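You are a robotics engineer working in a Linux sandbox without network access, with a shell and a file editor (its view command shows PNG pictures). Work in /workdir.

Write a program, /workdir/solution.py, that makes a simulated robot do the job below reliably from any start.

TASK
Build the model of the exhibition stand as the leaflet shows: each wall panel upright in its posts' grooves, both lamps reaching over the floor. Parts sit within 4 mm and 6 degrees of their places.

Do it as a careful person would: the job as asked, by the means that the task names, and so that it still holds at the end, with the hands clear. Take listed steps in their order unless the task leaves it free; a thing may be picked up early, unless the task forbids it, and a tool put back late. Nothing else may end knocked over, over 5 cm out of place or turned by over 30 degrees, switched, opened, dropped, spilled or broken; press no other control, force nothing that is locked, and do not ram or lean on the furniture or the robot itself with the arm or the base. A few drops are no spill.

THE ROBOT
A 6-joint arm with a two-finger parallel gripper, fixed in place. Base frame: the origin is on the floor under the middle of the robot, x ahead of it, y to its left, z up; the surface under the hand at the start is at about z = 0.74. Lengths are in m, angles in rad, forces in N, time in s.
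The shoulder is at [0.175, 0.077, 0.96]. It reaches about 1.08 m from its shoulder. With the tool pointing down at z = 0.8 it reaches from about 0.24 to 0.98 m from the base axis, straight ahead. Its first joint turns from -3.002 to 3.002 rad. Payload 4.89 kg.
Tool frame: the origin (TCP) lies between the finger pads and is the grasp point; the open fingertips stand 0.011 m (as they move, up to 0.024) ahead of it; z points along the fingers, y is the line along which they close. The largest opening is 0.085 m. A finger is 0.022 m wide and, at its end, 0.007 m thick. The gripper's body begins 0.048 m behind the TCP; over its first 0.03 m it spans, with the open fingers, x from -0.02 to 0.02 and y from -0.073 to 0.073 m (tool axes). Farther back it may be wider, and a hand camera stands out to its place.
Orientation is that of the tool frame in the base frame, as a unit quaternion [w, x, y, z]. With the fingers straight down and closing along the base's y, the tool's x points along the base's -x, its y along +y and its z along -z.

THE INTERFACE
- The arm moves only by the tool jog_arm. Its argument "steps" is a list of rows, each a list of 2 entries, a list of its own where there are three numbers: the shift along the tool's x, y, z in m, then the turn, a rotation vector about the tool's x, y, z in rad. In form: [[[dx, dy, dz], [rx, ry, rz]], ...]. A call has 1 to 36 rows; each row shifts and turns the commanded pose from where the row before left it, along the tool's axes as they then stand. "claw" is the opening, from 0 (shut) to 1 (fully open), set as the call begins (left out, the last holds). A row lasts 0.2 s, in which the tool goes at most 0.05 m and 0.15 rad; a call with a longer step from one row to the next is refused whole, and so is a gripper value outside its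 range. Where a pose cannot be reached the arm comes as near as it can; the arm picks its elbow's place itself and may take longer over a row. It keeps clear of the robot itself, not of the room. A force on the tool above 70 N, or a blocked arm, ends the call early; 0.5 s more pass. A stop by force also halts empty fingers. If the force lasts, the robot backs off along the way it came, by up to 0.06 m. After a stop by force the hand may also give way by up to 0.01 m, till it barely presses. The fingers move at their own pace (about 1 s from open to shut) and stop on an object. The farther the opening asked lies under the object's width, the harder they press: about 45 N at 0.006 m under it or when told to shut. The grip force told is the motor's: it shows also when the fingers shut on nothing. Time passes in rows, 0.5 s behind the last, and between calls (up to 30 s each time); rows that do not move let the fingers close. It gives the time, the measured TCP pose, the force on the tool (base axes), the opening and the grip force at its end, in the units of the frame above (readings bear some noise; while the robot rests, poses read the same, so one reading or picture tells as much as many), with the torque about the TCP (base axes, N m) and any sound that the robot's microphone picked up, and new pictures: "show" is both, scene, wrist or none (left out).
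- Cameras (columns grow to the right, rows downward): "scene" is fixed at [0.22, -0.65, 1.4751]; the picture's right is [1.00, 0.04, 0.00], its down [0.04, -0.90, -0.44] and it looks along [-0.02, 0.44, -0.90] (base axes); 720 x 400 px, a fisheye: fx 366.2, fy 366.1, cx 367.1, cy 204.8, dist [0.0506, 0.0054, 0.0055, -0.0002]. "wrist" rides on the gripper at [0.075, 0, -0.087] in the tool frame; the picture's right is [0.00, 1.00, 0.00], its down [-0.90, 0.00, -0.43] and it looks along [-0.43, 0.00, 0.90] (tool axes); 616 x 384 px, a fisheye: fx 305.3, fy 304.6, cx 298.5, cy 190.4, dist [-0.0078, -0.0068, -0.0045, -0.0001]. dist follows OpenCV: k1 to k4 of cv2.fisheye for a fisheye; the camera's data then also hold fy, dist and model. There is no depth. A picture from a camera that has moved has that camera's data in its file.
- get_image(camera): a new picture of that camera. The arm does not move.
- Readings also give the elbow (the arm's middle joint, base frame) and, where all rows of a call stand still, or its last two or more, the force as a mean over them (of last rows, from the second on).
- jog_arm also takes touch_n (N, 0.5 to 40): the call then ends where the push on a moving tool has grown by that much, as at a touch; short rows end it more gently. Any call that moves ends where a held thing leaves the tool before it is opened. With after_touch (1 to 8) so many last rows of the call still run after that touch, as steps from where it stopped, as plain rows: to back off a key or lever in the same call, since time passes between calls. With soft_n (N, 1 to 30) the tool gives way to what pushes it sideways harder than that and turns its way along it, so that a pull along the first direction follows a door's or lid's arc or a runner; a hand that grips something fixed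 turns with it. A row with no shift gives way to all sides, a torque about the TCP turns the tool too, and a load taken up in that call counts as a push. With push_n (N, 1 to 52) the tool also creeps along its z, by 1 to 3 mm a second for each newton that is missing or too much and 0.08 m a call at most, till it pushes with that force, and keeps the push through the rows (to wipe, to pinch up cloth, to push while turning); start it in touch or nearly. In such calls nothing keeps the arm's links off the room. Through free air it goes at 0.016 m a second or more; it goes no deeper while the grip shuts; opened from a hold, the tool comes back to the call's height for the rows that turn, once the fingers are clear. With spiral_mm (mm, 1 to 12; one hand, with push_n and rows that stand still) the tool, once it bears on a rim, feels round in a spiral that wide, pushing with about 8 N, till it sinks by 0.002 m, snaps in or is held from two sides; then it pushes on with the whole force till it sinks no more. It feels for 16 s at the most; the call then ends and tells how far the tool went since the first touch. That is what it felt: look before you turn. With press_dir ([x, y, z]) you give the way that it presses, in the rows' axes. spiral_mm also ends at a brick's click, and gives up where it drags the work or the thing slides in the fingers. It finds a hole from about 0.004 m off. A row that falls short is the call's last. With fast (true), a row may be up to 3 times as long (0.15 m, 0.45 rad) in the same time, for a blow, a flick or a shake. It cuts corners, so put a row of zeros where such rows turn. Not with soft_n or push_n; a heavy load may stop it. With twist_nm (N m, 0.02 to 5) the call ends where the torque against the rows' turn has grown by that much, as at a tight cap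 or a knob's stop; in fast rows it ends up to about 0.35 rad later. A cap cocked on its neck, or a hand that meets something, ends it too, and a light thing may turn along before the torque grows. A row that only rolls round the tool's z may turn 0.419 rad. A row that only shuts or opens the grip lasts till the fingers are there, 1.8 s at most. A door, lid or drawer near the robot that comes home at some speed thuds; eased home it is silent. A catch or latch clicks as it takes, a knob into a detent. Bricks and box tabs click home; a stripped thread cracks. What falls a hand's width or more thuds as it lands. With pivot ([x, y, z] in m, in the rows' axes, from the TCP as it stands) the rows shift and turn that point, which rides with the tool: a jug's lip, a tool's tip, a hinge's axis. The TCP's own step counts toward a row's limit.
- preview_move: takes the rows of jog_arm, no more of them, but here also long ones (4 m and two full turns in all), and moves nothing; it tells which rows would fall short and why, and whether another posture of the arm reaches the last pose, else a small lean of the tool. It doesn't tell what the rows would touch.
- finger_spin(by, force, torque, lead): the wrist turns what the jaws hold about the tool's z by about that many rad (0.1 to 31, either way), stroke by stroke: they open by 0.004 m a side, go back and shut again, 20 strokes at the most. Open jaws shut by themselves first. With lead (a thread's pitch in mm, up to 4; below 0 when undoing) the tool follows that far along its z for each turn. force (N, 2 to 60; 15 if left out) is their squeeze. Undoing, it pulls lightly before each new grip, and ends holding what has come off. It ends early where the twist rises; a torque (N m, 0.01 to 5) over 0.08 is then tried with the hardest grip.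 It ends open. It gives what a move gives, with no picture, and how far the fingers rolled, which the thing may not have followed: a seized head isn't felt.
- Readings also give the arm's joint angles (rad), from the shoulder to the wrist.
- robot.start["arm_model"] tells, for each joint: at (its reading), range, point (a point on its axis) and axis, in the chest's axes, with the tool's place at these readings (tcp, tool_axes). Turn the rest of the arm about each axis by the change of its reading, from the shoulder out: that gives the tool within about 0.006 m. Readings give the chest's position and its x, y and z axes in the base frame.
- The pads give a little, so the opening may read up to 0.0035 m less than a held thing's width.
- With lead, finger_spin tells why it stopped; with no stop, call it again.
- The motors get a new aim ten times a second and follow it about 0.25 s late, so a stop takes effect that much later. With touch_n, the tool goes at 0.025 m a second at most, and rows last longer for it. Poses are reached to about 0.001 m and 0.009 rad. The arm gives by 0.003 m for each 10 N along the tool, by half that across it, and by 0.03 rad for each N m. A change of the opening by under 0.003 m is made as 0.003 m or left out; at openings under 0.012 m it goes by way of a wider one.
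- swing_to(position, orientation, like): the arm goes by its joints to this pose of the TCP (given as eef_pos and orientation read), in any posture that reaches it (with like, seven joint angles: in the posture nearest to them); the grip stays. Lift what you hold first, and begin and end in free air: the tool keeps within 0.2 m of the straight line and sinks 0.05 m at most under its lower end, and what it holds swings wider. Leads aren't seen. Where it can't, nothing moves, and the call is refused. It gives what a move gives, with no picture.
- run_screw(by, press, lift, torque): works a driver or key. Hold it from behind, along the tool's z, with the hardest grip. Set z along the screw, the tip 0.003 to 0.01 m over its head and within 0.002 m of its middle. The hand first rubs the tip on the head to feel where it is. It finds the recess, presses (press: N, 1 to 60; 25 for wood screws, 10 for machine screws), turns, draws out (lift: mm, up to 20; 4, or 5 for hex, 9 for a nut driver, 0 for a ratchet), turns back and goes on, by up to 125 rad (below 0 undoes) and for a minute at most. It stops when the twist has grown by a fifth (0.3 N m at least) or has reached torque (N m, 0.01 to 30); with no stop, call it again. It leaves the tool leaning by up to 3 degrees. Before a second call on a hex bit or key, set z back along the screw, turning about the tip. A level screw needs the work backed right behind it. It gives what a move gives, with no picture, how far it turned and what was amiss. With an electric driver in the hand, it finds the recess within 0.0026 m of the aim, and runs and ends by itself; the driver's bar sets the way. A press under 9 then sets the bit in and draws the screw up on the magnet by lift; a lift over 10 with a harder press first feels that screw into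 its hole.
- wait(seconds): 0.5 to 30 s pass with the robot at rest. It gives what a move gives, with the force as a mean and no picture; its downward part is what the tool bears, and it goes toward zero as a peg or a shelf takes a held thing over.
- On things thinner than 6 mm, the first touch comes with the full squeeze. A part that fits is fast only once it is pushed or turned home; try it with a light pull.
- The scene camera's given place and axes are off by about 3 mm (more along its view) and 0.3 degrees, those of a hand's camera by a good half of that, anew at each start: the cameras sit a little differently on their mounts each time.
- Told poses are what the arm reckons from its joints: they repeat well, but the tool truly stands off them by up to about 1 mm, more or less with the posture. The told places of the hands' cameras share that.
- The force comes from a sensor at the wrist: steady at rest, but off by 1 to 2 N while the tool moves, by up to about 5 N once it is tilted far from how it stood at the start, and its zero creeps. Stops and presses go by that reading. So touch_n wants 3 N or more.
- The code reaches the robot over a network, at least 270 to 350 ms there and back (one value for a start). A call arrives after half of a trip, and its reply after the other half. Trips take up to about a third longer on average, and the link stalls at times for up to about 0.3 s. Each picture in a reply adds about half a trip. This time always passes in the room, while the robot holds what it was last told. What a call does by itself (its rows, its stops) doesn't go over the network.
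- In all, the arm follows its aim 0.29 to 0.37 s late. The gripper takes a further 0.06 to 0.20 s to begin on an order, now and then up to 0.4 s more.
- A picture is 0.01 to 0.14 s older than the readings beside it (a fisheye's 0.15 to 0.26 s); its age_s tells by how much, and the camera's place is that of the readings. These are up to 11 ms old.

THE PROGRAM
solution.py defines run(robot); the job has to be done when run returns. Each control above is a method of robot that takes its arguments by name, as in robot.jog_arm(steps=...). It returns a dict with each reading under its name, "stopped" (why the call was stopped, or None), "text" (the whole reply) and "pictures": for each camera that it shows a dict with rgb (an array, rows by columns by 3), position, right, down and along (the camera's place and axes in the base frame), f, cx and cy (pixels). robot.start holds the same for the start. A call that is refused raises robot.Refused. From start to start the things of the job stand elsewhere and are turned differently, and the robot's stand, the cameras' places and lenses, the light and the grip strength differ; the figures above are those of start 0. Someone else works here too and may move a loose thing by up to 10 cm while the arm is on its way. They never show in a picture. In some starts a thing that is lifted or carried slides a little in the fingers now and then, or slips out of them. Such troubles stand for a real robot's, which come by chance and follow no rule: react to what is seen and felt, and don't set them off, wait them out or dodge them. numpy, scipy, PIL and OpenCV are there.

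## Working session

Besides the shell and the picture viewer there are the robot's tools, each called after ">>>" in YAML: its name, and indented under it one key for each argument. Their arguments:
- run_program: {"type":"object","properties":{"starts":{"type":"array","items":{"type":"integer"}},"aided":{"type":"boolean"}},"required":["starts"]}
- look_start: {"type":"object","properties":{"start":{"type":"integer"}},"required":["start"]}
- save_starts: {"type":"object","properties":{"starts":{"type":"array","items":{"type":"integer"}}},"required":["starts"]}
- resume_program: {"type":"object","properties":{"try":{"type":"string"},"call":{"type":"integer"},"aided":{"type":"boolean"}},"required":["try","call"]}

Start 0 reads:
time_s: 0.0
eef_pos: [0.396, -0.2611, 0.999]
orientation: [0.001, 0.0, 1.0, 0.0]
contact_force: [0.0, 0.0, 0.0]
ft_torque: [0.0, 0.0, 0.0]
grip_width: 0.0853
finger_force: 0.1
joint angles: [-0.981, -0.148, 0.0, 2.082, 1.936, 1.571, -0.983]
elbow: [0.0309, 0.0559, 1.3801]
chest position: [0.0, 0.0, 0.96]
chest axes: [[1.0, 0.0002, 0.0], [-0.0002, 1.0, 0.0], [0.0, 0.0, 1.0]]
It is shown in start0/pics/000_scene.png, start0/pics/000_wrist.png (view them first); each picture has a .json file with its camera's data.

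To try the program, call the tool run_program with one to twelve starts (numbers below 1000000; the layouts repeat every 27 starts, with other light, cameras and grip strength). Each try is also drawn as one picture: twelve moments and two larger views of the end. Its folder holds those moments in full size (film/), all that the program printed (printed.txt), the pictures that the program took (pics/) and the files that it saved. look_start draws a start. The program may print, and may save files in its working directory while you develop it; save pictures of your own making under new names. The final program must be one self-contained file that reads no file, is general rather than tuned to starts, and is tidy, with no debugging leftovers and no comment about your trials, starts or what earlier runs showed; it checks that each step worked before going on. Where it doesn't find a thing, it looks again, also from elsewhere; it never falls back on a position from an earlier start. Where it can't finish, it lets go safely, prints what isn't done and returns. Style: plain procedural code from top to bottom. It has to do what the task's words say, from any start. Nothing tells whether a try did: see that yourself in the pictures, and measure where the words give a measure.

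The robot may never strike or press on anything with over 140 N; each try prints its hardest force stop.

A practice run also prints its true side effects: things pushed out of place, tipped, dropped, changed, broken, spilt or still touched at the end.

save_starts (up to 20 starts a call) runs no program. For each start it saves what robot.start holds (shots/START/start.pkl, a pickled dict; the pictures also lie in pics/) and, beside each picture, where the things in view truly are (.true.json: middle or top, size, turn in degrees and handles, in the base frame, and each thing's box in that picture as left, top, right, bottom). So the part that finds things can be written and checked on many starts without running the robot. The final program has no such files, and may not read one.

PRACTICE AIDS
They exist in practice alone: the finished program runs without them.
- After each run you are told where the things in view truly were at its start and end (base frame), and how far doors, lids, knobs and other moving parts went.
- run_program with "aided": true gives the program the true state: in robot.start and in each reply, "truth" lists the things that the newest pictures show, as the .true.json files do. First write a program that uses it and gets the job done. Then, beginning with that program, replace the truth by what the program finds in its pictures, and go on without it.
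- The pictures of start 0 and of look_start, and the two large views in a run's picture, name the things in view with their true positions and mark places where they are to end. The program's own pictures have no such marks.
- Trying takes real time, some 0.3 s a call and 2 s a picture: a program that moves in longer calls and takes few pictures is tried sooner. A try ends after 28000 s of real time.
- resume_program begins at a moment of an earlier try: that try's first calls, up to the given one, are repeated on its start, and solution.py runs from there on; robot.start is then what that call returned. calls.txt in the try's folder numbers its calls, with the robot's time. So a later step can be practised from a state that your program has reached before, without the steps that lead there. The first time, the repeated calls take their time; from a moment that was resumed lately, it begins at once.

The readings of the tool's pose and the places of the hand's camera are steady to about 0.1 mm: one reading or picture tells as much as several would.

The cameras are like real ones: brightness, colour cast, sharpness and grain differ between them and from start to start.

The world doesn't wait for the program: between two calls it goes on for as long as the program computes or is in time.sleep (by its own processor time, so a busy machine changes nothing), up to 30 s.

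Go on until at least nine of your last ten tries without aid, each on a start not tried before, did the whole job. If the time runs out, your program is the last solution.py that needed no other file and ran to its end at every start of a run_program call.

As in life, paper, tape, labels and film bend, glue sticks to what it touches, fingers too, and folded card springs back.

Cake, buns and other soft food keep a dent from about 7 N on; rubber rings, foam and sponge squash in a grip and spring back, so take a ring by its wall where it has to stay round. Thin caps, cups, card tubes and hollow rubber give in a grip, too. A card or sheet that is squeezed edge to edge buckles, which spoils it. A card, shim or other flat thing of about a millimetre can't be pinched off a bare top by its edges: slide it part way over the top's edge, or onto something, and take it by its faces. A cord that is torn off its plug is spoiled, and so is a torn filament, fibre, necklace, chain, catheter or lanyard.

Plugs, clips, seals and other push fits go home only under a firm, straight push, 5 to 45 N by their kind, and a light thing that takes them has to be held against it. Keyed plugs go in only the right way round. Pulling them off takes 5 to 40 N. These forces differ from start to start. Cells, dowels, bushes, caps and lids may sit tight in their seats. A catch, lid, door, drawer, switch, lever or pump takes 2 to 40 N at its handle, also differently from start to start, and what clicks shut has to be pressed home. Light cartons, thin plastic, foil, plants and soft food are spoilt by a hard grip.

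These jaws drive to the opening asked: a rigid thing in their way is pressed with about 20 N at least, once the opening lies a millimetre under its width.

```bash
cd /workdir; ls -laR . | head -50; cat start0/pics/*.json; nproc; free -g; python3 -c "import numpy, scipy, cv2, PIL; print(numpy.__version__, scipy.__version__, cv2.__version__, PIL.__version__)"; python3 --version
```

```text
.:
total 16
drwxr-xr-x  4 agent agent 4096 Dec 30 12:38 .
drwxr-xr-x 22 root  root  4096 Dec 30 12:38 ..
drwxr-xr-x  2 agent agent 4096 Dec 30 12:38 pics
drwxr-xr-x  3 agent agent 4096 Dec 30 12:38 start0

./pics:
total 8
drwxr-xr-x 2 agent agent 4096 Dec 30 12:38 .
drwxr-xr-x 4 agent agent 4096 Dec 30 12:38 ..

./start0:
total 12
drwxr-xr-x 3 agent agent 4096 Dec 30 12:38 .
drwxr-xr-x 4 agent agent 4096 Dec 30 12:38 ..
drwxr-xr-x 2 agent agent 4096 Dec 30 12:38 pics

./start0/pics:
total 844
drwxr-xr-x 2 agent agent   4096 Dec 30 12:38 .
drwxr-xr-x 3 agent agent   4096 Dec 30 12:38 ..
-rw-r--r-- 1 agent agent    263 Jan  1  1970 000_scene.json
-rw-r--r-- 1 agent agent 463004 Jan  1  1970 000_scene.png
-rw-r--r-- 1 agent agent    276 Jan  1  1970 000_wrist.json
-rw-r--r-- 1 agent agent 378656 Jan  1  1970 000_wrist.png
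{"position": [0.22, -0.65, 1.4751], "right": [0.999, 0.045, 0.0], "down": [0.0405, -0.899, -0.436], "along": [-0.0196, 0.4355, -0.9], "f": 366.2, "cx": 367.1, "cy": 204.8, "fy": 366.1, "dist": [0.0506, 0.0054, 0.0055, -0.0002], "model": "fisheye", "age_s": 0.192}{"position": [0.3217, -0.2612, 1.0856], "right": [-0.0016, 1.0, -0.0024], "down": [0.9022, 0.0025, 0.4313], "along": [0.4313, -0.0015, -0.9022], "f": 305.3, "cx": 298.5, "cy": 190.4, "fy": 304.6, "dist": [-0.0078, -0.0068, -0.0045, -0.0001], "model": "fisheye", "age_s": 0.26}2
               total        used        free      shared  buff/cache   available
Mem:               3           0           3           0           0           3
Swap:              0           0           0
2.3.5 1.16.1 4.12.0 12.3.0
Python 3.13.15
```

View /workdir/start0/pics/000_scene.png

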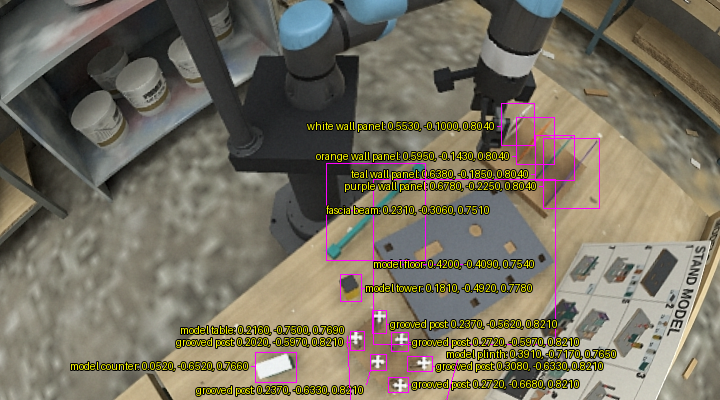

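View /workdir/start0/pics/000_wrist.png

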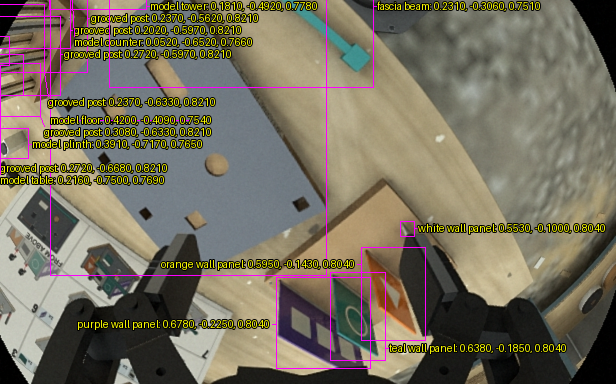

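>>> save_starts:
  starts: [0,1,2,3,4,5,6,7,8,9,10,11,12,13]

```text
shots/0: start.pkl, pics/000_scene.true.json, pics/000_wrist.true.json
shots/1: start.pkl, pics/000_scene.true.json, pics/000_wrist.true.json
shots/2: start.pkl, pics/000_scene.true.json, pics/000_wrist.true.json
shots/3: start.pkl, pics/000_scene.true.json, pics/000_wrist.true.json
shots/4: start.pkl, pics/000_scene.true.json, pics/000_wrist.true.json
shots/5: start.pkl, pics/000_scene.true.json, pics/000_wrist.true.json
shots/6: start.pkl, pics/000_scene.true.json, pics/000_wrist.true.json
shots/7: start.pkl, pics/000_scene.true.json, pics/000_wrist.true.json
shots/8: start.pkl, pics/000_scene.true.json, pics/000_wrist.true.json
shots/9: start.pkl, pics/000_scene.true.json, pics/000_wrist.true.json
shots/10: start.pkl, pics/000_scene.true.json, pics/000_wrist.true.json
shots/11: start.pkl, pics/000_scene.true.json, pics/000_wrist.true.json
shots/12: start.pkl, pics/000_scene.true.json, pics/000_wrist.true.json
shots/13: start.pkl, pics/000_scene.true.json, pics/000_wrist.true.json
```

```bash
cd /workdir; ls -R shots/0; cat shots/0/pics/000_scene.true.json; echo; cat shots/0/pics/000_wrist.true.json; python3 -c "
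import pickle
d=pickle.load(open('shots/0/start.pkl','rb'))
for k,v in d.items():
    if k=='pictures':
        for c,p in v.items():
            print(c,{a:(b if a!='rgb' else b.shape) for a,b in p.items()})
    else: print(k,v)
"
```

```text
shots/0:
pics
start.pkl

shots/0/pics:
000_scene.json
000_scene.png
000_scene.true.json
000_wrist.json
000_wrist.png
000_wrist.true.json
{"time_s": 0.0, "things": [{"name": "model floor", "centre": [0.42, -0.409, 0.754], "size": [0.32, 0.23, 0.028], "yaw": -149.0, "tilt": 0, "foot_top_z": [0.74, 0.768], "box": [373, 179, 555, 344]}, {"name": "grooved post", "centre": [0.237, -0.562, 0.821], "size": [0.016, 0.016, 0.154], "yaw": -135.0, "tilt": 0, "foot_top_z": [0.744, 0.898], "box": [372, 310, 386, 333]}, {"name": "grooved post", "centre": [0.202, -0.597, 0.821], "size": [0.016, 0.016, 0.154], "yaw": -135.0, "tilt": 0, "foot_top_z": [0.744, 0.898], "box": [350, 331, 364, 350]}, {"name": "grooved post", "centre": [0.272, -0.597, 0.821], "size": [0.016, 0.016, 0.154], "yaw": -135.0, "tilt": 0, "foot_top_z": [0.744, 0.898], "box": [391, 332, 408, 351]}, {"name": "grooved post", "centre": [0.237, -0.633, 0.821], "size": [0.016, 0.016, 0.154], "yaw": -135.0, "tilt": 0, "foot_top_z": [0.744, 0.898], "box": [370, 354, 386, 370]}, {"name": "grooved post", "centre": [0.308, -0.633, 0.821], "size": [0.016, 0.016, 0.154], "yaw": -135.0, "tilt": 0, "foot_top_z": [0.744, 0.898], "box": [407, 356, 432, 371]}, {"name": "grooved post", "centre": [0.272, -0.668, 0.821], "size": [0.016, 0.016, 0.154], "yaw": -135.0, "tilt": 0, "foot_top_z": [0.744, 0.898], "box": [388, 377, 408, 392]}, {"name": "white wall panel", "centre": [0.553, -0.1, 0.804], "size": [0.083, 0.003, 0.12], "yaw": -135.0, "tilt": 2, "foot_top_z": [0.744, 0.864], "box": [501, 103,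 534, 145]}, {"name": "orange wall panel", "centre": [0.595, -0.143, 0.804], "size": [0.083, 0.003, 0.12], "yaw": -135.0, "tilt": 2, "foot_top_z": [0.744, 0.864], "box": [516, 117, 554, 164]}, {"name": "teal wall panel", "centre": [0.638, -0.185, 0.804], "size": [0.083, 0.003, 0.12], "yaw": -135.0, "tilt": 2, "foot_top_z": [0.744, 0.864], "box": [535, 135, 574, 180]}, {"name": "purple wall panel", "centre": [0.678, -0.225, 0.804], "size": [0.175, 0.003, 0.12], "yaw": -135.0, "tilt": 2, "foot_top_z": [0.744, 0.864], "box": [543, 138, 599, 208]}, {"name": "model counter", "centre": [0.052, -0.652, 0.766], "size": [0.064, 0.028, 0.053], "yaw": 25.0, "tilt": 0, "foot_top_z": [0.74, 0.793], "box": [255, 352, 296, 382]}, {"name": "model plinth", "centre": [0.391, -0.717, 0.765], "size": [0.022, 0.022, 0.051], "yaw": 29.0, "tilt": 0, "foot_top_z": [0.74, 0.791], "box": [446, 400, 468, 420]}, {"name": "model tower", "centre": [0.181, -0.492, 0.778], "size": [0.028, 0.028, 0.076], "yaw": 121.0, "tilt": 0, "foot_top_z": [0.74, 0.816], "box": [340, 274, 361, 301]}, {"name": "model table", "centre": [0.216, -0.75, 0.769], "size": [0.034, 0.034, 0.058], "yaw": 48.0, "tilt": 0, "foot_top_z": [0.74, 0.798], "box": [351, 418, 372, 438]}, {"name": "fascia beam", "centre": [0.231, -0.306, 0.751], "size": [0.299, 0.023, 0.022], "yaw": -131.0, "tilt": 0, "foot_top_z": [0.74, 0.762], "box": [326, 163, 425, 260]}]}
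{"time_s": 0.0, "things": [{"name": "model floor", "centre": [0.42, -0.409, 0.754], "size": [0.32, 0.23, 0.028], "yaw": -149.0, "tilt": 0, "foot_top_z": [0.74, 0.768], "box": [50, -33, 326, 275]}, {"name": "grooved post", "centre": [0.237, -0.562, 0.821], "size": [0.016, 0.016, 0.154], "yaw": -135.0, "tilt": 0, "foot_top_z": [0.744, 0.898], "box": [-22, -34, 87, 72]}, {"name": "grooved post", "centre": [0.202, -0.597, 0.821], "size": [0.016, 0.016, 0.154], "yaw": -135.0, "tilt": 0, "foot_top_z": [0.744, 0.898], "box": [-15, -42, 70, 48]}, {"name": "grooved post", "centre": [0.272, -0.597, 0.821], "size": [0.016, 0.016, 0.154], "yaw": -135.0, "tilt": 0, "foot_top_z": [0.744, 0.898], "box": [-27, 16, 60, 95]}, {"name": "grooved post", "centre": [0.237, -0.633, 0.821], "size": [0.016, 0.016, 0.154], "yaw": -135.0, "tilt": 0, "foot_top_z": [0.744, 0.898], "box": [-22, 4, 44, 72]}, {"name": "grooved post", "centre": [0.308, -0.633, 0.821], "size": [0.016, 0.016, 0.154], "yaw": -135.0, "tilt": 0, "foot_top_z": [0.744, 0.898], "box": [-31, 63, 40, 116]}, {"name": "grooved post", "centre": [0.272, -0.668, 0.821], "size": [0.016, 0.016, 0.154], "yaw": -135.0, "tilt": 0, "foot_top_z": [0.744, 0.898], "box": [-27, 54, 23, 95]}, {"name": "white wall panel", "centre": [0.553, -0.1, 0.804], "size": [0.083, 0.003, 0.12], "yaw": -135.0, "tilt": 2, "foot_top_z": [0.744, 0.864], "box": [400, 221, 414, 236]}, {"name": "orange wall panel", "centre": [0.595, -0.143, 0.804], "size": [0.083, 0.003, 0.12], "yaw": -135.0, "tilt": 2, "foot_top_z": [0.744, 0.864], "box": [361, 247, 425, 340]}, {"name": "teal wall panel", "centre": [0.638, -0.185, 0.804], "size": [0.083, 0.003, 0.12], "yaw": -135.0, "tilt": 2, "foot_top_z": [0.744, 0.864], "box": [330, 272, 385, 360]}, {"name": "purple wall panel",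 "centre": [0.678, -0.225, 0.804], "size": [0.175, 0.003, 0.12], "yaw": -135.0, "tilt": 2, "foot_top_z": [0.744, 0.864], "box": [276, 277, 370, 368]}, {"name": "model counter", "centre": [0.052, -0.652, 0.766], "size": [0.064, 0.028, 0.053], "yaw": 25.0, "tilt": 0, "foot_top_z": [0.74, 0.793], "box": [20, -85, 70, -33]}, {"name": "model plinth", "centre": [0.391, -0.717, 0.765], "size": [0.022, 0.022, 0.051], "yaw": 29.0, "tilt": 0, "foot_top_z": [0.74, 0.791], "box": [-2, 128, 28, 158]}, {"name": "model tower", "centre": [0.181, -0.492, 0.778], "size": [0.028, 0.028, 0.076], "yaw": 121.0, "tilt": 0, "foot_top_z": [0.74, 0.816], "box": [49, -78, 146, 9]}, {"name": "model table", "centre": [0.216, -0.75, 0.769], "size": [0.034, 0.034, 0.058], "yaw": 48.0, "tilt": 0, "foot_top_z": [0.74, 0.798], "box": [-20, 36, 9, 65]}, {"name": "fascia beam", "centre": [0.231, -0.306, 0.751], "size": [0.299, 0.023, 0.022], "yaw": -131.0, "tilt": 0, "foot_top_z": [0.74, 0.762], "box": [109, -102, 373, 87]}]}stopped None
text time_s: 0.0
eef_pos: [0.396, -0.2611, 0.999]
orientation: [0.001, 0.0, 1.0, 0.0]
contact_force: [0.0, 0.0, 0.0]
ft_torque: [0.0, 0.0, 0.0]
grip_width: 0.0853
finger_force: 0.1
joint angles: [-0.981, -0.148, 0.0, 2.082, 1.936, 1.571, -0.983]
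elbow: [0.0309, 0.0559, 1.3801]
chest position: [0.0, 0.0, 0.96]
chest axes: [[1.0, 0.0002, 0.0], [-0.0002, 1.0, 0.0], [0.0, 0.0, 1.0]]
time_s 0.0
eef_pos [0.396, -0.2611, 0.999]
orientation [0.001, 0.0, 1.0, 0.0]
contact_force [0.0, 0.0, 0.0]
ft_torque [0.0, 0.0, 0.0]
grip_width 0.0853
finger_force 0.1
joint angles [-0.981, -0.148, 0.0, 2.082, 1.936, 1.571, -0.983]
elbow [0.0309, 0.0559, 1.3801]
chest position [0.0, 0.0, 0.96]
chest axes [[1.0, 0.0002, 0.0], [-0.0002, 1.0, 0.0], [0.0, 0.0, 1.0]]
scene {'position': array([ 0.22  , -0.65  ,  1.4751]), 'right': array([0.999, 0.045, 0.   ]), 'down': array([ 0.0405, -0.899 , -0.436 ]), 'along': array([-0.0196,  0.4355, -0.9   ]), 'f': 366.2, 'cx': 367.1, 'cy': 204.8, 'fy': 366.1, 'dist': array([ 0.0506,  0.0054,  0.0055, -0.0002]), 'model': 'fisheye', 'age_s': 0.192, 'rgb': (400, 720, 3)}
wrist {'position': array([ 0.3217, -0.2612,  1.0856]), 'right': array([-0.0016,  1.    , -0.0024]), 'down': array([0.9022, 0.0025, 0.4313]), 'along': array([ 0.4313, -0.0015, -0.9022]), 'f': 305.3, 'cx': 298.5, 'cy': 190.4, 'fy': 304.6, 'dist': array([-0.0078, -0.0068, -0.0045, -0.0001]), 'model': 'fisheye', 'age_s': 0.26, 'rgb': (384, 616, 3)}
arm_model {'at': [-0.98157, -0.14818, 0.0, 2.08253, 1.9354, 1.5701, -0.9821], 'range': [[-2.96706, 2.96706], [-1.65806, 1.95477], [0.0, 0.0], [0.03491, 2.86234], [-1.15192, 4.76475], [-2.96706, 2.96706], [-3.05433, 3.05433]], 'point': [[0.06, 0.0, 0.0], [0.1747, 0.0767, 0.0], [0.1747, 0.0767, 0.0], [0.0309, 0.0561, 0.4203], [0.2346, -0.2485, 0.281], [0.3401, -0.1779, 0.281], [0.3958, -0.2611, 0.1811]], 'axis': [[0.0, 0.0, 1.0], [0.8313, 0.5558, 0.0], [0.0, 0.0, 0.0], [0.8313, 0.5558, 0.0], [-0.8313, -0.5558, 0.0], [-0.5558, 0.8313, -0.0011], [0.0011, -0.0006, -1.0]], 'slides': [False, False, False, False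, False, False, False], 'tcp': [0.396, -0.2612, 0.039], 'tool_axes': [[-1.0, -0.0006, -0.0011], [-0.0006, 1.0, -0.0006], [0.0011, -0.0006, -1.0]]}
```

>>> save_starts:
  starts: [14,15,16,17,18,19,20,21,22,23,24,25,26]

```text
shots/14: start.pkl, pics/000_scene.true.json, pics/000_wrist.true.json
shots/15: start.pkl, pics/000_scene.true.json, pics/000_wrist.true.json
shots/16: start.pkl, pics/000_scene.true.json, pics/000_wrist.true.json
shots/17: start.pkl, pics/000_scene.true.json, pics/000_wrist.true.json
shots/18: start.pkl, pics/000_scene.true.json, pics/000_wrist.true.json
shots/19: start.pkl, pics/000_scene.true.json, pics/000_wrist.true.json
shots/20: start.pkl, pics/000_scene.true.json, pics/000_wrist.true.json
shots/21: start.pkl, pics/000_scene.true.json, pics/000_wrist.true.json
shots/22: start.pkl, pics/000_scene.true.json, pics/000_wrist.true.json
shots/23: start.pkl, pics/000_scene.true.json, pics/000_wrist.true.json
shots/24: start.pkl, pics/000_scene.true.json, pics/000_wrist.true.json
shots/25: start.pkl, pics/000_scene.true.json, pics/000_wrist.true.json
shots/26: start.pkl, pics/000_scene.true.json, pics/000_wrist.true.json
```

```bash
cd /workdir; mkdir -p dev; python3 -c "
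import pickle, cv2, numpy as np
ims=[]
for s in range(6):
    d=pickle.load(open(f'shots/{s}/start.pkl','rb'))
    ims.append(d['pictures']['scene']['rgb'][:,:,::-1])
cv2.imwrite('dev/m.png',np.vstack([np.hstack(ims[i:i+2]) for i in (0,2,4)]))
"
```

```text
(no output)
```

View /workdir/dev/m.png

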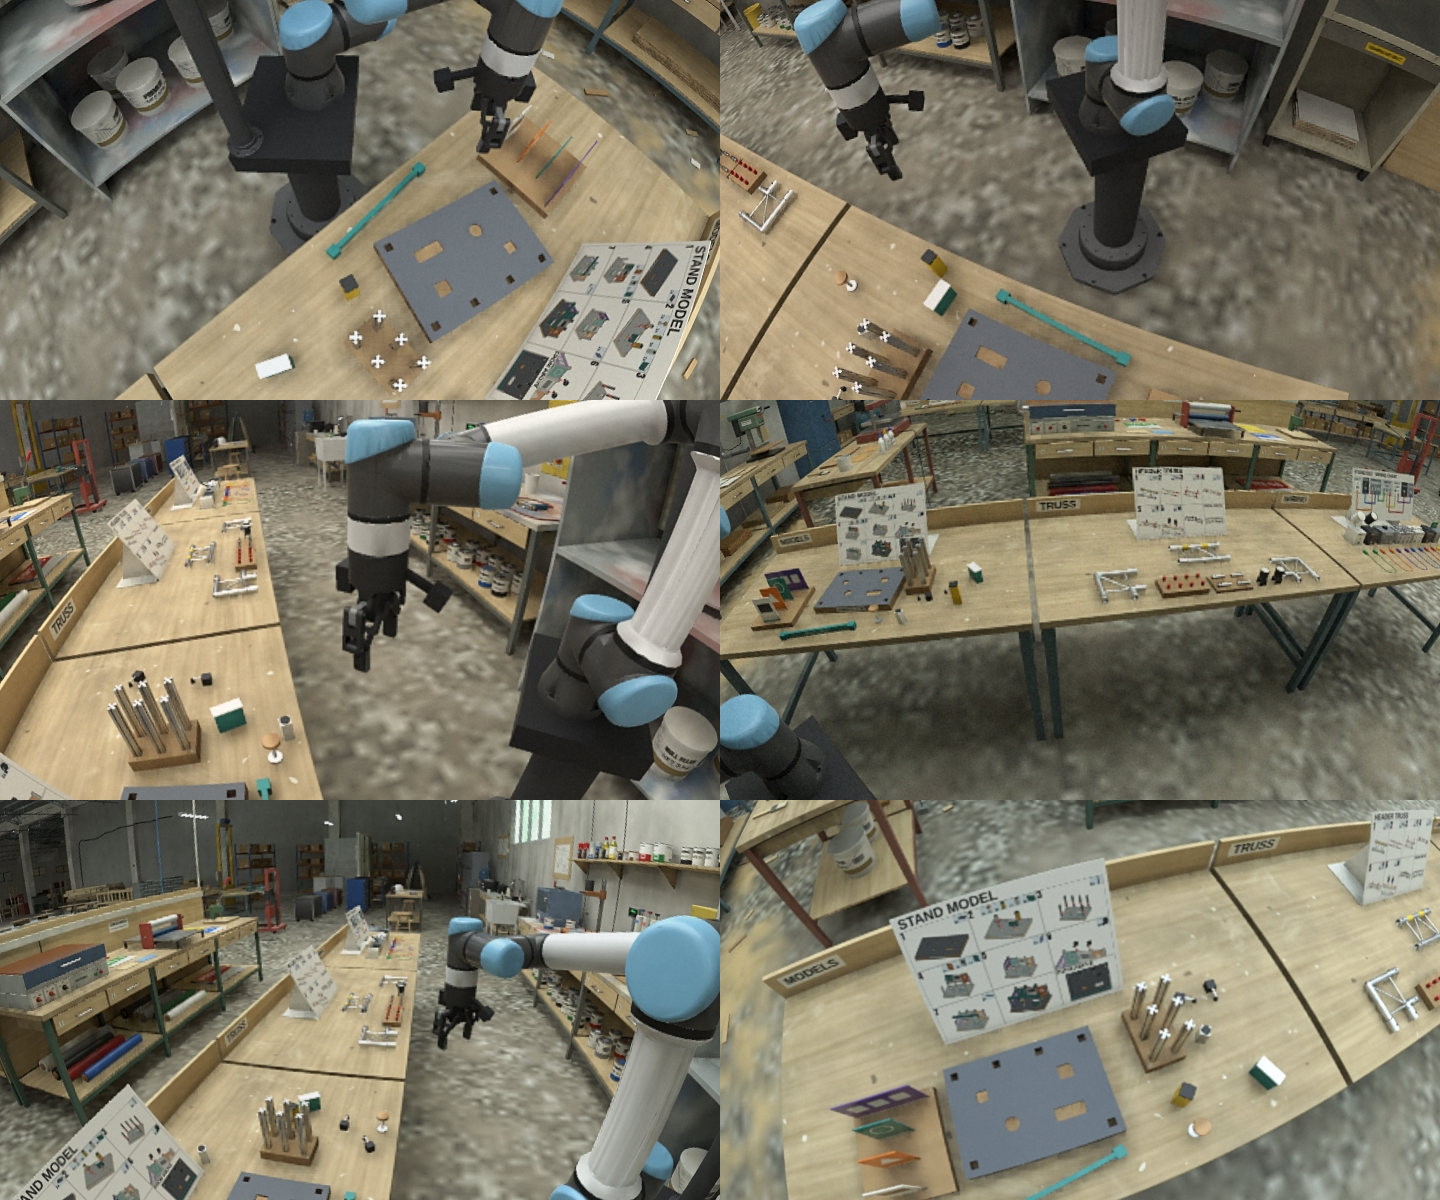

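```bash
cd /workdir; python3 -c "
import pickle, cv2, numpy as np, json
ims=[]
for s in range(12):
    d=pickle.load(open(f'shots/{s}/start.pkl','rb'))
    im=d['pictures']['wrist']['rgb'][:,:,::-1]
    ims.append(cv2.resize(im,(513,320),interpolation=cv2.INTER_AREA))
cv2.imwrite('dev/m.png',np.vstack([np.hstack(ims[i:i+3]) for i in (0,3,6,9)]))
for s in range(27):
    d=pickle.load(open(f'shots/{s}/start.pkl','rb'))
    T={}
    for c in ('scene','wrist'):
        for t in json.load(open(f'shots/{s}/pics/000_{c}.true.json'))['things']:
            T[(t['name'],tuple(t['centre']))]=t
    w=d['pictures']['wrist']
    fl=[t for t in T.values() if t['name']=='model floor']
    print(s,d['eef_pos'],d['orientation'],w['rgb'].shape,w['f'],d['chest position'],d['arm_model']['point'][1],len(T),[(t['centre'],t['yaw']) for t in fl])
"
```

```text
0 [0.396, -0.2611, 0.999] [0.001, 0.0, 1.0, 0.0] (384, 616, 3) 305.3 [0.0, 0.0, 0.96] [0.1747, 0.0767, 0.0] 16 [([0.42, -0.409, 0.754], -149.0)]
1 [0.56, 0.1395, 1.0167] [0.0, 0.0, 1.0, 0.0] (384, 616, 3) 305.3 [-0.0001, 0.0001, 0.9601] [0.0585, 0.138, 0.0] 16 [([0.504, 0.555, 0.754], -45.0)]
2 [0.3934, 0.2703, 1.0047] [-0.001, -0.001, 1.0, 0.001] (384, 616, 3) 305.3 [0.0002, 0.0001, 0.9599] [0.011, 0.129, 0.0] 16 [([0.545, 0.641, 0.754], -52.0)]
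3 [0.083, 0.4896, 1.0128] [0.0, 0.0, 1.0, 0.0] (384, 616, 3) 305.3 [-0.0001, 0.0001, 0.9601] [-0.0708, 0.0439, 0.0] 16 [([0.546, 0.585, 0.754], -51.0)]
4 [0.5601, 0.0079, 1.0519] [-0.001, 0.0, 1.0, 0.0] (384, 616, 3) 305.3 [-0.0002, 0.0, 0.9599] [0.0948, 0.1335, 0.0] 16 [([0.535, 0.572, 0.754], -44.0)]
5 [0.0831, 0.6004, 1.0515] [0.0, 0.001, 1.0, 0.0] (384, 616, 3) 305.3 [0.0002, 0.0001, 0.96] [-0.0733, 0.0359, 0.0] 16 [([0.485, 0.671, 0.754], -46.0)]
6 [0.1213, 0.4274, 0.9978] [-0.001, 0.001, 1.0, 0.0] (384, 616, 3) 305.3 [0.0, 0.0001, 0.9599] [-0.0637, 0.0612, 0.0] 16 [([0.594, 0.594, 0.754], -47.0)]
7 [0.5425, 0.0075, 1.0819] [0.001, 0.0, 1.0, 0.0] (384, 616, 3) 305.3 [0.0002, 0.0, 0.9601] [0.0963, 0.1331, 0.0] 16 [([0.41, 0.591, 0.754], -43.0)]
8 [0.2252, 0.5993, 0.9901] [0.001, 0.0, 1.0, 0.0] (384, 616, 3) 305.3 [0.0, 0.0, 0.9599] [-0.062, 0.0645, 0.0] 16 [([0.477, 0.55, 0.754], -42.0)]
9 [0.4321, 0.1933, 1.0163] [0.0, -0.001, 1.0, 0.0] (384, 616, 3) 305.3 [0.0, -0.0001, 0.9599] [0.0388, 0.1364, 0.0] 16 [([0.494, 0.64, 0.754], 147.0)]
10 [0.3588, 0.289, 1.0316] [0.0, -0.001, 1.0, 0.0] (384, 616, 3) 305.3 [-0.0002, -0.0002, 0.96] [0.0013, 0.1249, 0.0] 16 [([0.515, 0.424, 0.754], -38.0)]
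11 [0.4368, 0.2734, 1.0673] [0.001, -0.001, 1.0, -0.001] (384, 616, 3) 305.3 [0.0002, -0.0001, 0.9601] [0.0145, 0.1303, 0.0] 16 [([0.525, 0.555, 0.754], -49.0)]
12 [0.5585, -0.0499, 1.0539] [0.001, 0.0, 1.0, 0.0] (384, 616, 3) 305.3 [-0.0003, -0.0001, 0.96] [0.11, 0.1286, 0.0] 16 [([0.561, 0.52, 0.754], 141.0)]
13 [0.3686, 0.5226, 1.0562] [0.0, 0.0, 1.0, 0.0] (384, 616, 3) 305.3 [-0.0, 0.0, 0.96] [-0.0404, 0.0947, 0.0] 16 [([0.524, 0.663, 0.754], 122.0)]
14 [0.4806, -0.0557, 0.9915] [0.0, 0.0, 1.0, 0.0] (384, 616, 3) 305.3 [0.0001, 0.0001, 0.96] [0.1204, 0.1241, 0.0] 16 [([0.531, 0.539, 0.754], -53.0)]
15 [0.223, 0.4554, 1.0273] [0.001, 0.0, 1.0, 0.002] (384, 616, 3) 305.3 [0.0, 0.0, 0.9599] [-0.0519, 0.0807, 0.0] 16 [([0.449, 0.577, 0.754], -47.0)]
16 [0.5585, -0.0471, 1.0868] [0.0, 0.0, 1.0, 0.0] (384, 616, 3) 305.3 [0.0001, 0.0, 0.9601] [0.1093, 0.1289, 0.0] 16 [([0.692, -0.348, 0.754], 45.0)]
17 [0.048, 0.4476, 1.0308] [0.0, 0.0, 1.0, -0.001] (384, 616, 3) 305.3 [-0.0002, -0.0, 0.96] [-0.0727, 0.0377, 0.0] 16 [([0.47, 0.698, 0.754], -39.0)]
18 [0.2146, 0.4375, 1.085] [0.001, -0.002, 1.0, -0.002] (384, 616, 3) 305.3 [-0.0001, 0.0, 0.96] [-0.0514, 0.0814, 0.0] 16 [([0.509, 0.613, 0.754], -44.0)]
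19 [0.2621, 0.4824, 0.9936] [0.0, 0.0, 1.0, 0.0] (384, 616, 3) 305.3 [-0.0, -0.0001, 0.9599] [-0.0493, 0.0842, 0.0] 16 [([0.552, 0.539, 0.754], -45.0)]
20 [0.0393, 0.5431, 1.0886] [0.0, 0.0, 1.0, 0.0] (384, 616, 3) 305.3 [0.0, 0.0001, 0.9599] [-0.0749, 0.0289, 0.0] 16 [([0.456, 0.607, 0.754], 130.0)]
21 [0.5721, 0.0713, 1.0256] [-0.001, 0.0, 1.0, 0.0] (384, 616, 3) 305.3 [0.0001, -0.0, 0.96] [0.077, 0.1369, 0.0] 16 [([0.55, 0.582, 0.754], 148.0)]
22 [0.2384, 0.4453, 1.0568] [0.0, 0.0, 1.0, 0.0] (384, 616, 3) 305.3 [0.0001, -0.0001, 0.9602] [-0.0487, 0.0851, 0.0] 16 [([0.612, 0.522, 0.754], -42.0)]
23 [0.3446, 0.349, 1.0105] [0.001, -0.001, 1.0, -0.001] (384, 616, 3) 305.3 [-0.0001, 0.0001, 0.9599] [-0.0163, 0.115, 0.0] 16 [([0.317, 0.631, 0.754], 146.0)]
24 [0.2697, 0.5336, 1.0896] [-0.003, 0.001, 1.0, 0.0] (384, 616, 3) 305.3 [0.0001, 0.0002, 0.9601] [-0.0529, 0.0793, 0.0] 16 [([0.385, 0.675, 0.754], -48.0)]
25 [0.4174, -0.1304, 1.0541] [-0.001, 0.0, 1.0, 0.0] (384, 616, 3) 305.3 [-0.0001, 0.0001, 0.9601] [0.1499, 0.1047, 0.0] 16 [([0.653, -0.035, 0.754], 101.0)]
26 [0.1792, 0.4457, 1.0855] [0.0, 0.0, 1.0, 0.0] (384, 616, 3) 305.3 [0.0003, -0.0, 0.9603] [-0.0572, 0.0728, 0.0] 16 [([0.43, 0.638, 0.754], -45.0)]
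```

View /workdir/dev/m.png

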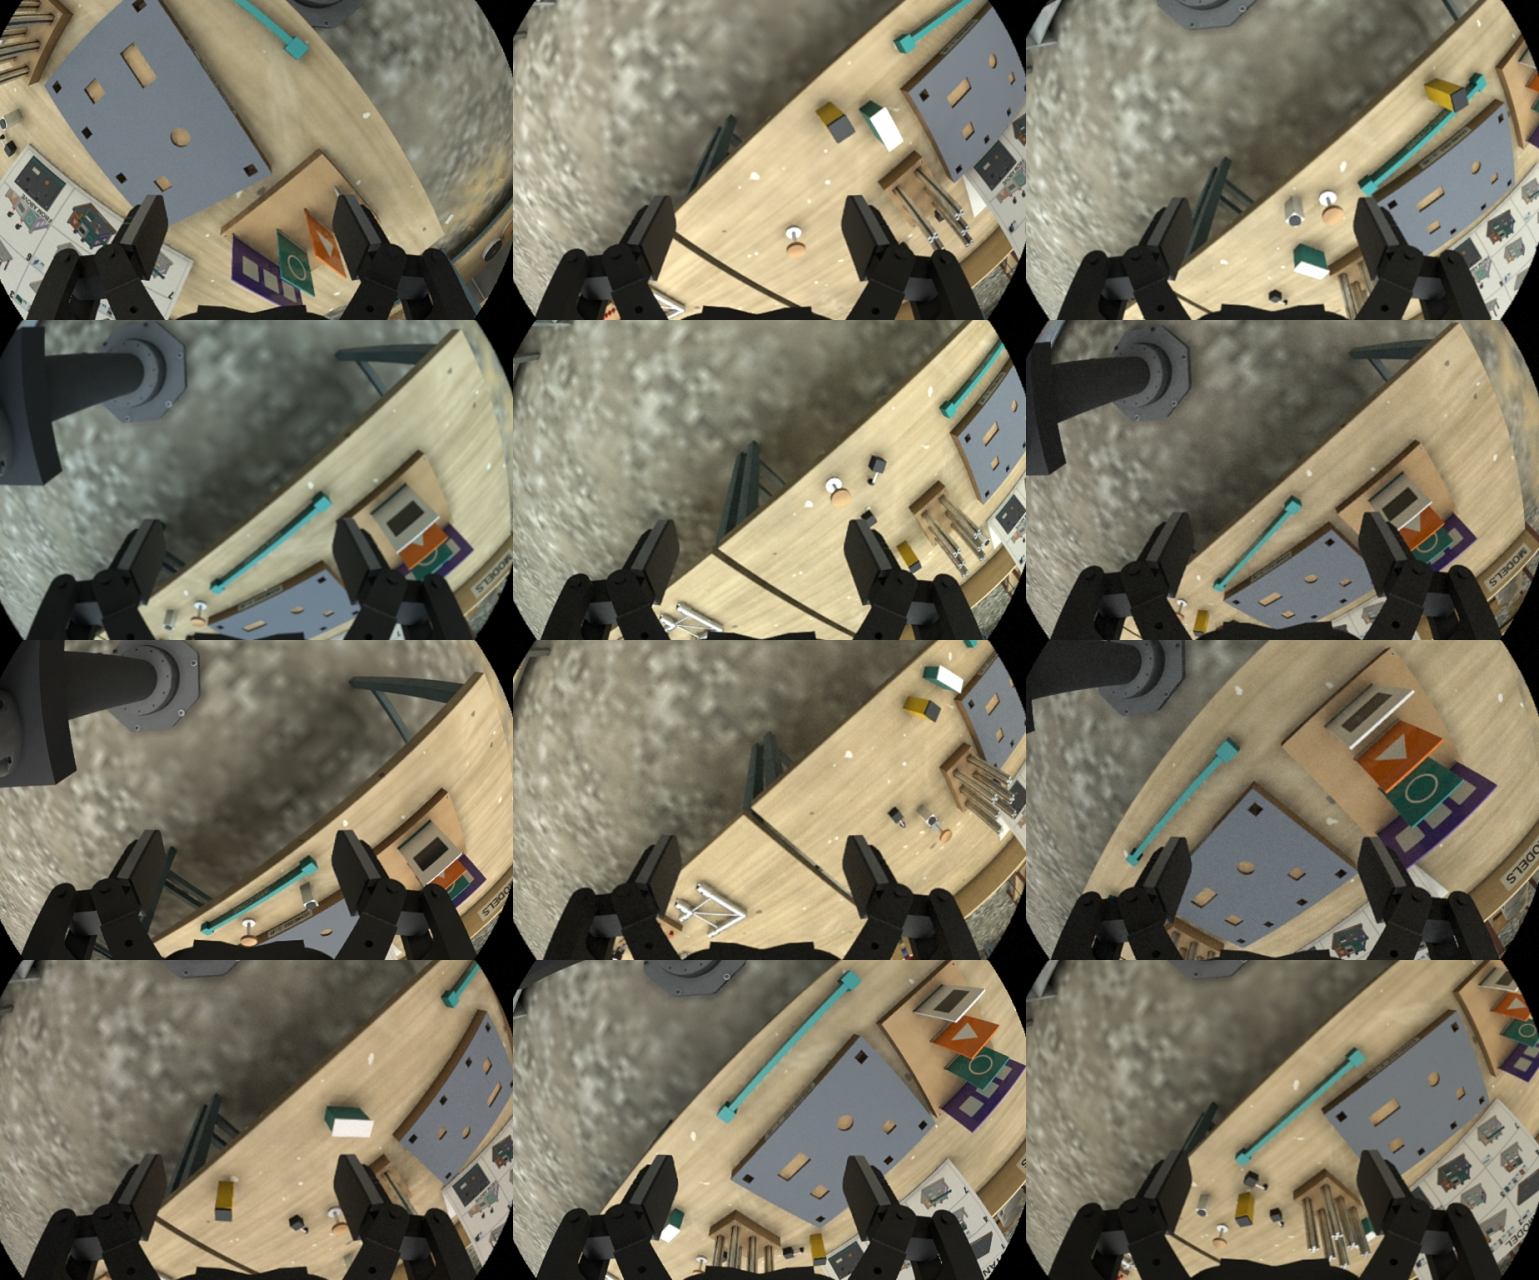

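```bash
cd /workdir; python3 -c "
import pickle, cv2, numpy as np, json
for s in range(27):
    T={}
    for c in ('scene','wrist'):
        for t in json.load(open(f'shots/{s}/pics/000_{c}.true.json'))['things']:
            T[(t['name'],tuple(t['centre']))]=t
    T=list(T.values())
    pw=[t for t in T if t['name']=='white wall panel'][0]
    pp=[t for t in T if t['name']=='purple wall panel'][0]
    v=np.array(pp['centre'][:2])-pw['centre'][:2]; a=np.degrees(np.arctan2(v[1],v[0]))
    yaw=pw['yaw']
    if np.cos(np.radians(yaw+90-a))<0: yaw+=180
    c,s_=np.cos(np.radians(yaw)),np.sin(np.radians(yaw))
    R=np.array([[c,s_],[-s_,c]])
    out=[]
    posts=np.mean([t['centre'][:2] for t in T if 'post' in t['name']],0)
    out.append('posts'+str((R@posts*1000).round().astype(int)))
    for t in T:
        if 'post' in t['name'] or t['name'][:4] in('oran','teal','purp'): continue
        out.append(t['name'].replace('model ','')[:5]+str((R@t['centre'][:2]*1000).round().astype(int))+str(int((t['yaw']-yaw+180)%360-180)))
    print(s,yaw,' '.join(out))
    if s in(1,16): print([(t['name'],t['size']) for t in T][::2])
"
```

```text
0 -135.0 posts[255 615] floor[ -8 586]-14 white[-320  462]0 count[424 498]160 plint[231 783]164 tower[220 476]-104 table[378 683]-177 fasci[ 53 380]4
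1 -45.0 posts[205 815] floor[-36 749]0 white[-371  662]0 count[190 641]85 plint[308 781]139 tower[241 582]-8 table[429 714]153 fasci[-63 590]-6
[('model floor', [0.32, 0.23, 0.028]), ('grooved post', [0.016, 0.016, 0.154]), ('grooved post', [0.016, 0.016, 0.154]), ('grooved post', [0.016, 0.016, 0.154]), ('orange wall panel', [0.083, 0.003, 0.12]), ('purple wall panel', [0.175, 0.003, 0.12]), ('model plinth', [0.022, 0.022, 0.051]), ('model table', [0.034, 0.034, 0.058])]
2 -45.0 posts[205 865] floor[-68 839]-7 white[-371  711]0 count[246 728]-75 plint[186 616]8 tower[-117  626]-14 table[136 648]-168 fasci[-67 675]0
3 -45.0 posts[205 815] floor[-28 800]-6 white[-371  662]0 count[412 798]122 plint[178 598]-30 tower[356 675]-173 table[ 86 621]-28 fasci[-141  589]-177
4 -45.0 posts[255 815] floor[-26 783]1 white[-320  662]0 count[445 813]-56 plint[ 159 1032]-51 tower[362 837]-98 table[386 578]157 fasci[-17 617]-178
5 -45.0 posts[155 865] floor[-132  817]-1 white[-420  711]0 count[346 692]114 plint[255 826]147 tower[153 720]135 table[156 650]14 fasci[-136  644]-171
6 -45.0 posts[255 865] floor[  0 840]-2 white[-320  712]0 count[233 710]-60 plint[-95 669]80 tower[361 959]-5 table[ 60 665]-179 fasci[  1 615]-1
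7 -45.0 posts[105 765] floor[-128  708]2 white[-470  612]0 count[ 52 533]-57 plint[238 752]-175 tower[137 540]-156 table[225 822]40 fasci[-233  528]-1
8 -45.0 posts[205 765] floor[-52 726]3 white[-370  612]0 count[242 574]127 plint[190 988]98 tower[320 775]-77 table[379 776]176 fasci[-78 543]179
9 -45.0 posts[155 815] floor[-103  802]-168 white[-420  662]0 count[125 613]-48 plint[340 993]-89 tower[368 582]43 table[264 792]147 fasci[-302  579]4
10 -45.0 posts[355 715] floor[ 64 664]7 white[-220  562]0 count[438 569]-174 plint[ 97 863]-174 tower[253 849]-130 table[528 716]44 fasci[ 12 472]4
11 -45.0 posts[255 815] floor[-21 764]-4 white[-320  662]0 count[264 967]5 plint[456 624]140 tower[385 686]155 table[509 714]-147 fasci[163 604]-180
12 -45.0 posts[255 815] floor[ 29 764]-174 white[-320  662]0 count[291 590]69 plint[365 648]-72 tower[458 761]12 table[373 861]90 fasci[ -4 581]-6
13 -45.0 posts[155 865] floor[-98 839]167 white[-420  711]0 count[404 697]95 plint[175 629]-98 tower[132 687]-52 table[304 731]48 fasci[-136  626]169
14 -45.0 posts[255 815] floor[ -6 757]-8 white[-320  662]0 count[337 670]-104 plint[243 619]-159 tower[232 935]148 table[291 573]0 fasci[-49 579]-2
15 -45.0 posts[155 765] floor[-91 725]-2 white[-420  612]0 count[138 605]136 plint[272 761]-19 tower[203 900]-179 table[223 998]4 fasci[-154  554]5
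16 -135.0 posts[  5 765] floor[-243  735]-180 white[-571  612]0 count[-21 858]19 plint[ 59 586]-58 tower[189 815]90 table[-39 634]173 fasci[-354  544]173
[('model floor', [0.32, 0.23, 0.028]), ('grooved post', [0.016, 0.016, 0.154]), ('grooved post', [0.016, 0.016, 0.154]), ('grooved post', [0.016, 0.016, 0.154]), ('orange wall panel', [0.083, 0.003, 0.12]), ('purple wall panel', [0.175, 0.003, 0.12]), ('model plinth', [0.022, 0.022, 0.051]), ('model table', [0.034, 0.034, 0.058])]
17 -45.0 posts[105 865] floor[-161  826]6 white[-470  712]0 plint[ 35 643]-74 tower[120 696]149 table[299 698]93 fasci[-201  642]-171 lamp[227 800]-12
18 -45.0 posts[205 865] floor[-74 793]1 white[-370  712]0 count[337 853]-52 plint[121 622]-120 tower[122 984]109 table[268 667]63 fasci[-158  637]-1
19 -45.0 posts[255 765] floor[  9 771]0 white[-320  612]0 count[387 802]-30 plint[372 864]14 tower[457 824]176 table[282 614]24 fasci[-103  534]-7
20 -45.0 posts[155 765] floor[-107  752]175 white[-420  612]0 count[115 589]-148 plint[-21 565]66 tower[245 737]-134 table[252 608]83 fasci[-119  512]-2
21 -45.0 posts[255 815] floor[-23 800]-167 white[-320  662]0 count[225 651]-165 plint[302 698]11 tower[348 874]-62 table[496 814]-70 fasci[ 44 585]-2
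22 -45.0 posts[305 815] floor[ 64 802]3 white[-270  662]0 count[281 598]-88 plint[356 670]50 tower[262 986]-102 table[291 688]-179 fasci[ 98 603]-9
23 -45.0 posts[ 55 715] floor[-222  670]-169 white[-520  562]0 count[169 524]-9 plint[126 800]-84 tower[306 639]-143 table[247 479]-52 fasci[-133  474]-4
24 -45.0 posts[105 765] floor[-205  750]-3 white[-470  612]0 count[107 887]-150 plint[  80 1044]-40 tower[210 774]-90 table[185 532]-1 fasci[-249  544]1
25 -90.0 posts[305 665] floor[ 35 653]-169 white[-270  512]0 count[372 693]-77 plint[509 663]172 tower[307 437]95 table[303 542]-85 fasci[ -5 438]-3
26 -45.0 posts[105 815] floor[-147  755]0 white[-470  662]0 count[ 53 620]-76 plint[218 589]148 tower[ 63 938]-77 table[202 757]-58 fasci[-144  573]-2
```

>>> look_start:
  start: 5

```text
time_s: 0.0
eef_pos: [0.0831, 0.6004, 1.0515]
orientation: [0.0, 0.001, 1.0, 0.0]
contact_force: [0.0, 0.0, 0.0]
ft_torque: [0.0, 0.0, 0.0]
grip_width: 0.0851
finger_force: 0.1
joint angles: [1.307, 0.243, 0.0, 1.532, 1.775, 1.571, 1.309]
elbow: [0.0802, 0.1001, 1.3731]
chest position: [0.0002, 0.0001, 0.96]
chest axes: [[1.0, 0.0, 0.0], [0.0, 1.0, 0.0], [0.0, 0.0, 1.0]]
pictures: runs/003_start5/pics/000_scene.png, runs/003_start5/pics/000_wrist.png
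```

View /workdir/runs/003_start5/pics/000_scene.png

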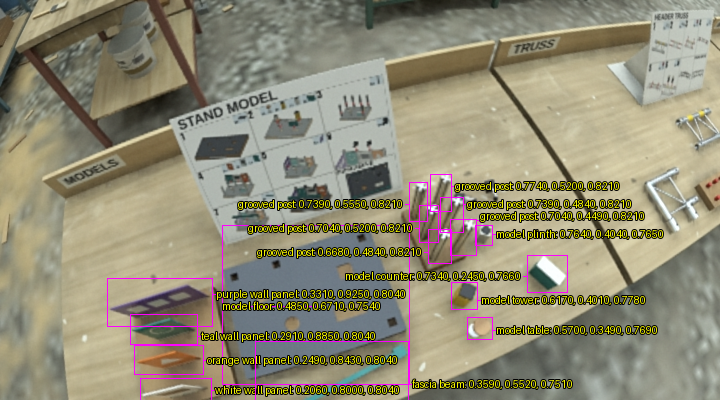

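```bash
cd /workdir; python3 -c "
import json
for s in (17,):
    for c in ('scene','wrist'):
        for t in json.load(open(f'shots/{s}/pics/000_{c}.true.json'))['things']: 
            if 'lamp' in t['name'] or 'floor' in t['name']: print(t)
import pickle
for s in range(27):
    d=pickle.load(open(f'shots/{s}/start.pkl','rb'))
    w=d['pictures']['wrist']; sc=d['pictures']['scene']
    print(s,w['f'],w['cx'],w['cy'],w['dist'],(w['position']-np.array(d['eef_pos'])).round(4) if 0 else '',sc['position'],sc['along'],sc['f'],sc['model'])
"
```

```text
{'name': 'model floor', 'centre': [0.47, 0.698, 0.754], 'size': [0.32, 0.23, 0.028], 'yaw': -39.0, 'tilt': 0, 'foot_top_z': [0.74, 0.768], 'box': [178, 214, 370, 391]}
{'name': 'model lamp', 'centre': [0.726, 0.405, 0.751], 'size': [0.023, 0.052, 0.022], 'yaw': -57.0, 'tilt': 0, 'foot_top_z': [0.74, 0.762], 'box': [377, 174, 396, 188]}
{'name': 'model floor', 'centre': [0.47, 0.698, 0.754], 'size': [0.32, 0.23, 0.028], 'yaw': -39.0, 'tilt': 0, 'foot_top_z': [0.74, 0.768], 'box': [325, 249, 510, 390]}
{'name': 'model lamp', 'centre': [0.726, 0.405, 0.751], 'size': [0.023, 0.052, 0.022], 'yaw': -57.0, 'tilt': 0, 'foot_top_z': [0.74, 0.762]}
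0 305.3 298.5 190.4 [-0.0078 -0.0068 -0.0045 -0.0001]  [ 0.22   -0.65    1.4751] [-0.0196  0.4355 -0.9   ] 366.2 fisheye
1 305.3 298.5 190.4 [-0.0078 -0.0068 -0.0045 -0.0001]  [0.4    0.65   1.4751] [-0.2166 -0.5092 -0.8329] 366.2 fisheye
2 305.3 298.5 190.4 [-0.0078 -0.0068 -0.0045 -0.0001]  [0.22   0.65   1.3151] [ 0.398  -0.7704 -0.498 ] 366.2 fisheye
3 305.3 298.5 190.4 [-0.0078 -0.0068 -0.0045 -0.0001]  [ 0.22   -0.65    1.4751] [ 0.6344  0.4431 -0.6333] 366.2 fisheye
4 305.3 298.5 190.4 [-0.0078 -0.0068 -0.0045 -0.0001]  [0.05   0.65   1.4751] [ 0.7476 -0.542  -0.3838] 366.2 fisheye
5 305.3 298.5 190.4 [-0.0078 -0.0068 -0.0045 -0.0001]  [0.4    0.5    1.4751] [ 0.4154  0.1957 -0.8883] 366.2 fisheye
6 305.3 298.5 190.4 [-0.0078 -0.0068 -0.0045 -0.0001]  [ 0.4    -0.5     1.4751] [ 0.6488  0.4587 -0.6071] 366.2 fisheye
7 305.3 298.5 190.4 [-0.0078 -0.0068 -0.0045 -0.0001]  [0.05   0.65   1.3151] [ 0.6544 -0.3323 -0.6792] 366.2 fisheye
8 305.3 298.5 190.4 [-0.0078 -0.0068 -0.0045 -0.0001]  [0.4    0.5    1.4751] [ 0.5508  0.26   -0.7931] 366.2 fisheye
9 305.3 298.5 190.4 [-0.0078 -0.0068 -0.0045 -0.0001]  [0.22   0.5    1.4751] [ 0.6625  0.2968 -0.6877] 366.2 fisheye
10 305.3 298.5 190.4 [-0.0078 -0.0068 -0.0045 -0.0001]  [0.4    0.5    1.3151] [ 0.1703  0.0987 -0.9804] 366.2 fisheye
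11 305.3 298.5 190.4 [-0.0078 -0.0068 -0.0045 -0.0001]  [0.22   0.5    1.4751] [ 0.2893  0.5012 -0.8155] 366.2 fisheye
12 305.3 298.5 190.4 [-0.0078 -0.0068 -0.0045 -0.0001]  [0.05   0.65   1.4751] [ 0.1894 -0.4843 -0.8542] 366.2 fisheye
13 305.3 298.5 190.4 [-0.0078 -0.0068 -0.0045 -0.0001]  [0.4    0.65   1.3151] [ 0.6442  0.0645 -0.7621] 366.2 fisheye
14 305.3 298.5 190.4 [-0.0078 -0.0068 -0.0045 -0.0001]  [0.05   0.65   1.4751] [ 0.7232  0.3119 -0.6163] 366.2 fisheye
15 305.3 298.5 190.4 [-0.0078 -0.0068 -0.0045 -0.0001]  [0.22   0.65   1.4751] [ 0.2589  0.382  -0.8872] 366.2 fisheye
16 305.3 298.5 190.4 [-0.0078 -0.0068 -0.0045 -0.0001]  [0.4    0.65   1.4751] [ 0.782  -0.3354 -0.5254] 366.2 fisheye
17 305.3 298.5 190.4 [-0.0078 -0.0068 -0.0045 -0.0001]  [0.0506 0.6498 1.3146] [ 0.7209 -0.2036 -0.6625] 366.2 fisheye
18 305.3 298.5 190.4 [-0.0078 -0.0068 -0.0045 -0.0001]  [ 0.22   -0.65    1.4751] [ 0.5524  0.332  -0.7646] 366.2 fisheye
19 305.3 298.5 190.4 [-0.0078 -0.0068 -0.0045 -0.0001]  [0.22   0.5    1.4751] [ 0.7253  0.2387 -0.6458] 366.2 fisheye
20 305.3 298.5 190.4 [-0.0078 -0.0068 -0.0045 -0.0001]  [ 0.4    -0.65    1.4751] [ 0.4489  0.4869 -0.7492] 366.2 fisheye
21 305.3 298.5 190.4 [-0.0078 -0.0068 -0.0045 -0.0001]  [0.22   0.65   1.4751] [ 0.3706  0.2199 -0.9024] 366.2 fisheye
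22 305.3 298.5 190.4 [-0.0078 -0.0068 -0.0045 -0.0001]  [ 0.4    -0.5     1.4751] [ 0.6208  0.3508 -0.7011] 366.2 fisheye
23 305.3 298.5 190.4 [-0.0078 -0.0068 -0.0045 -0.0001]  [0.22   0.65   1.4751] [ 0.1453  0.291  -0.9456] 366.2 fisheye
24 305.3 298.5 190.4 [-0.0078 -0.0068 -0.0045 -0.0001]  [0.4    0.65   1.4751] [-0.0288  0.3213 -0.9465] 366.2 fisheye
25 305.3 298.5 190.4 [-0.0078 -0.0068 -0.0045 -0.0001]  [ 0.4    -0.65    1.4751] [-0.339   0.3482 -0.874 ] 366.2 fisheye
26 305.3 298.5 190.4 [-0.0078 -0.0068 -0.0045 -0.0001]  [0.05   0.65   1.4751] [ 0.6215  0.2051 -0.7561] 366.2 fisheye
```

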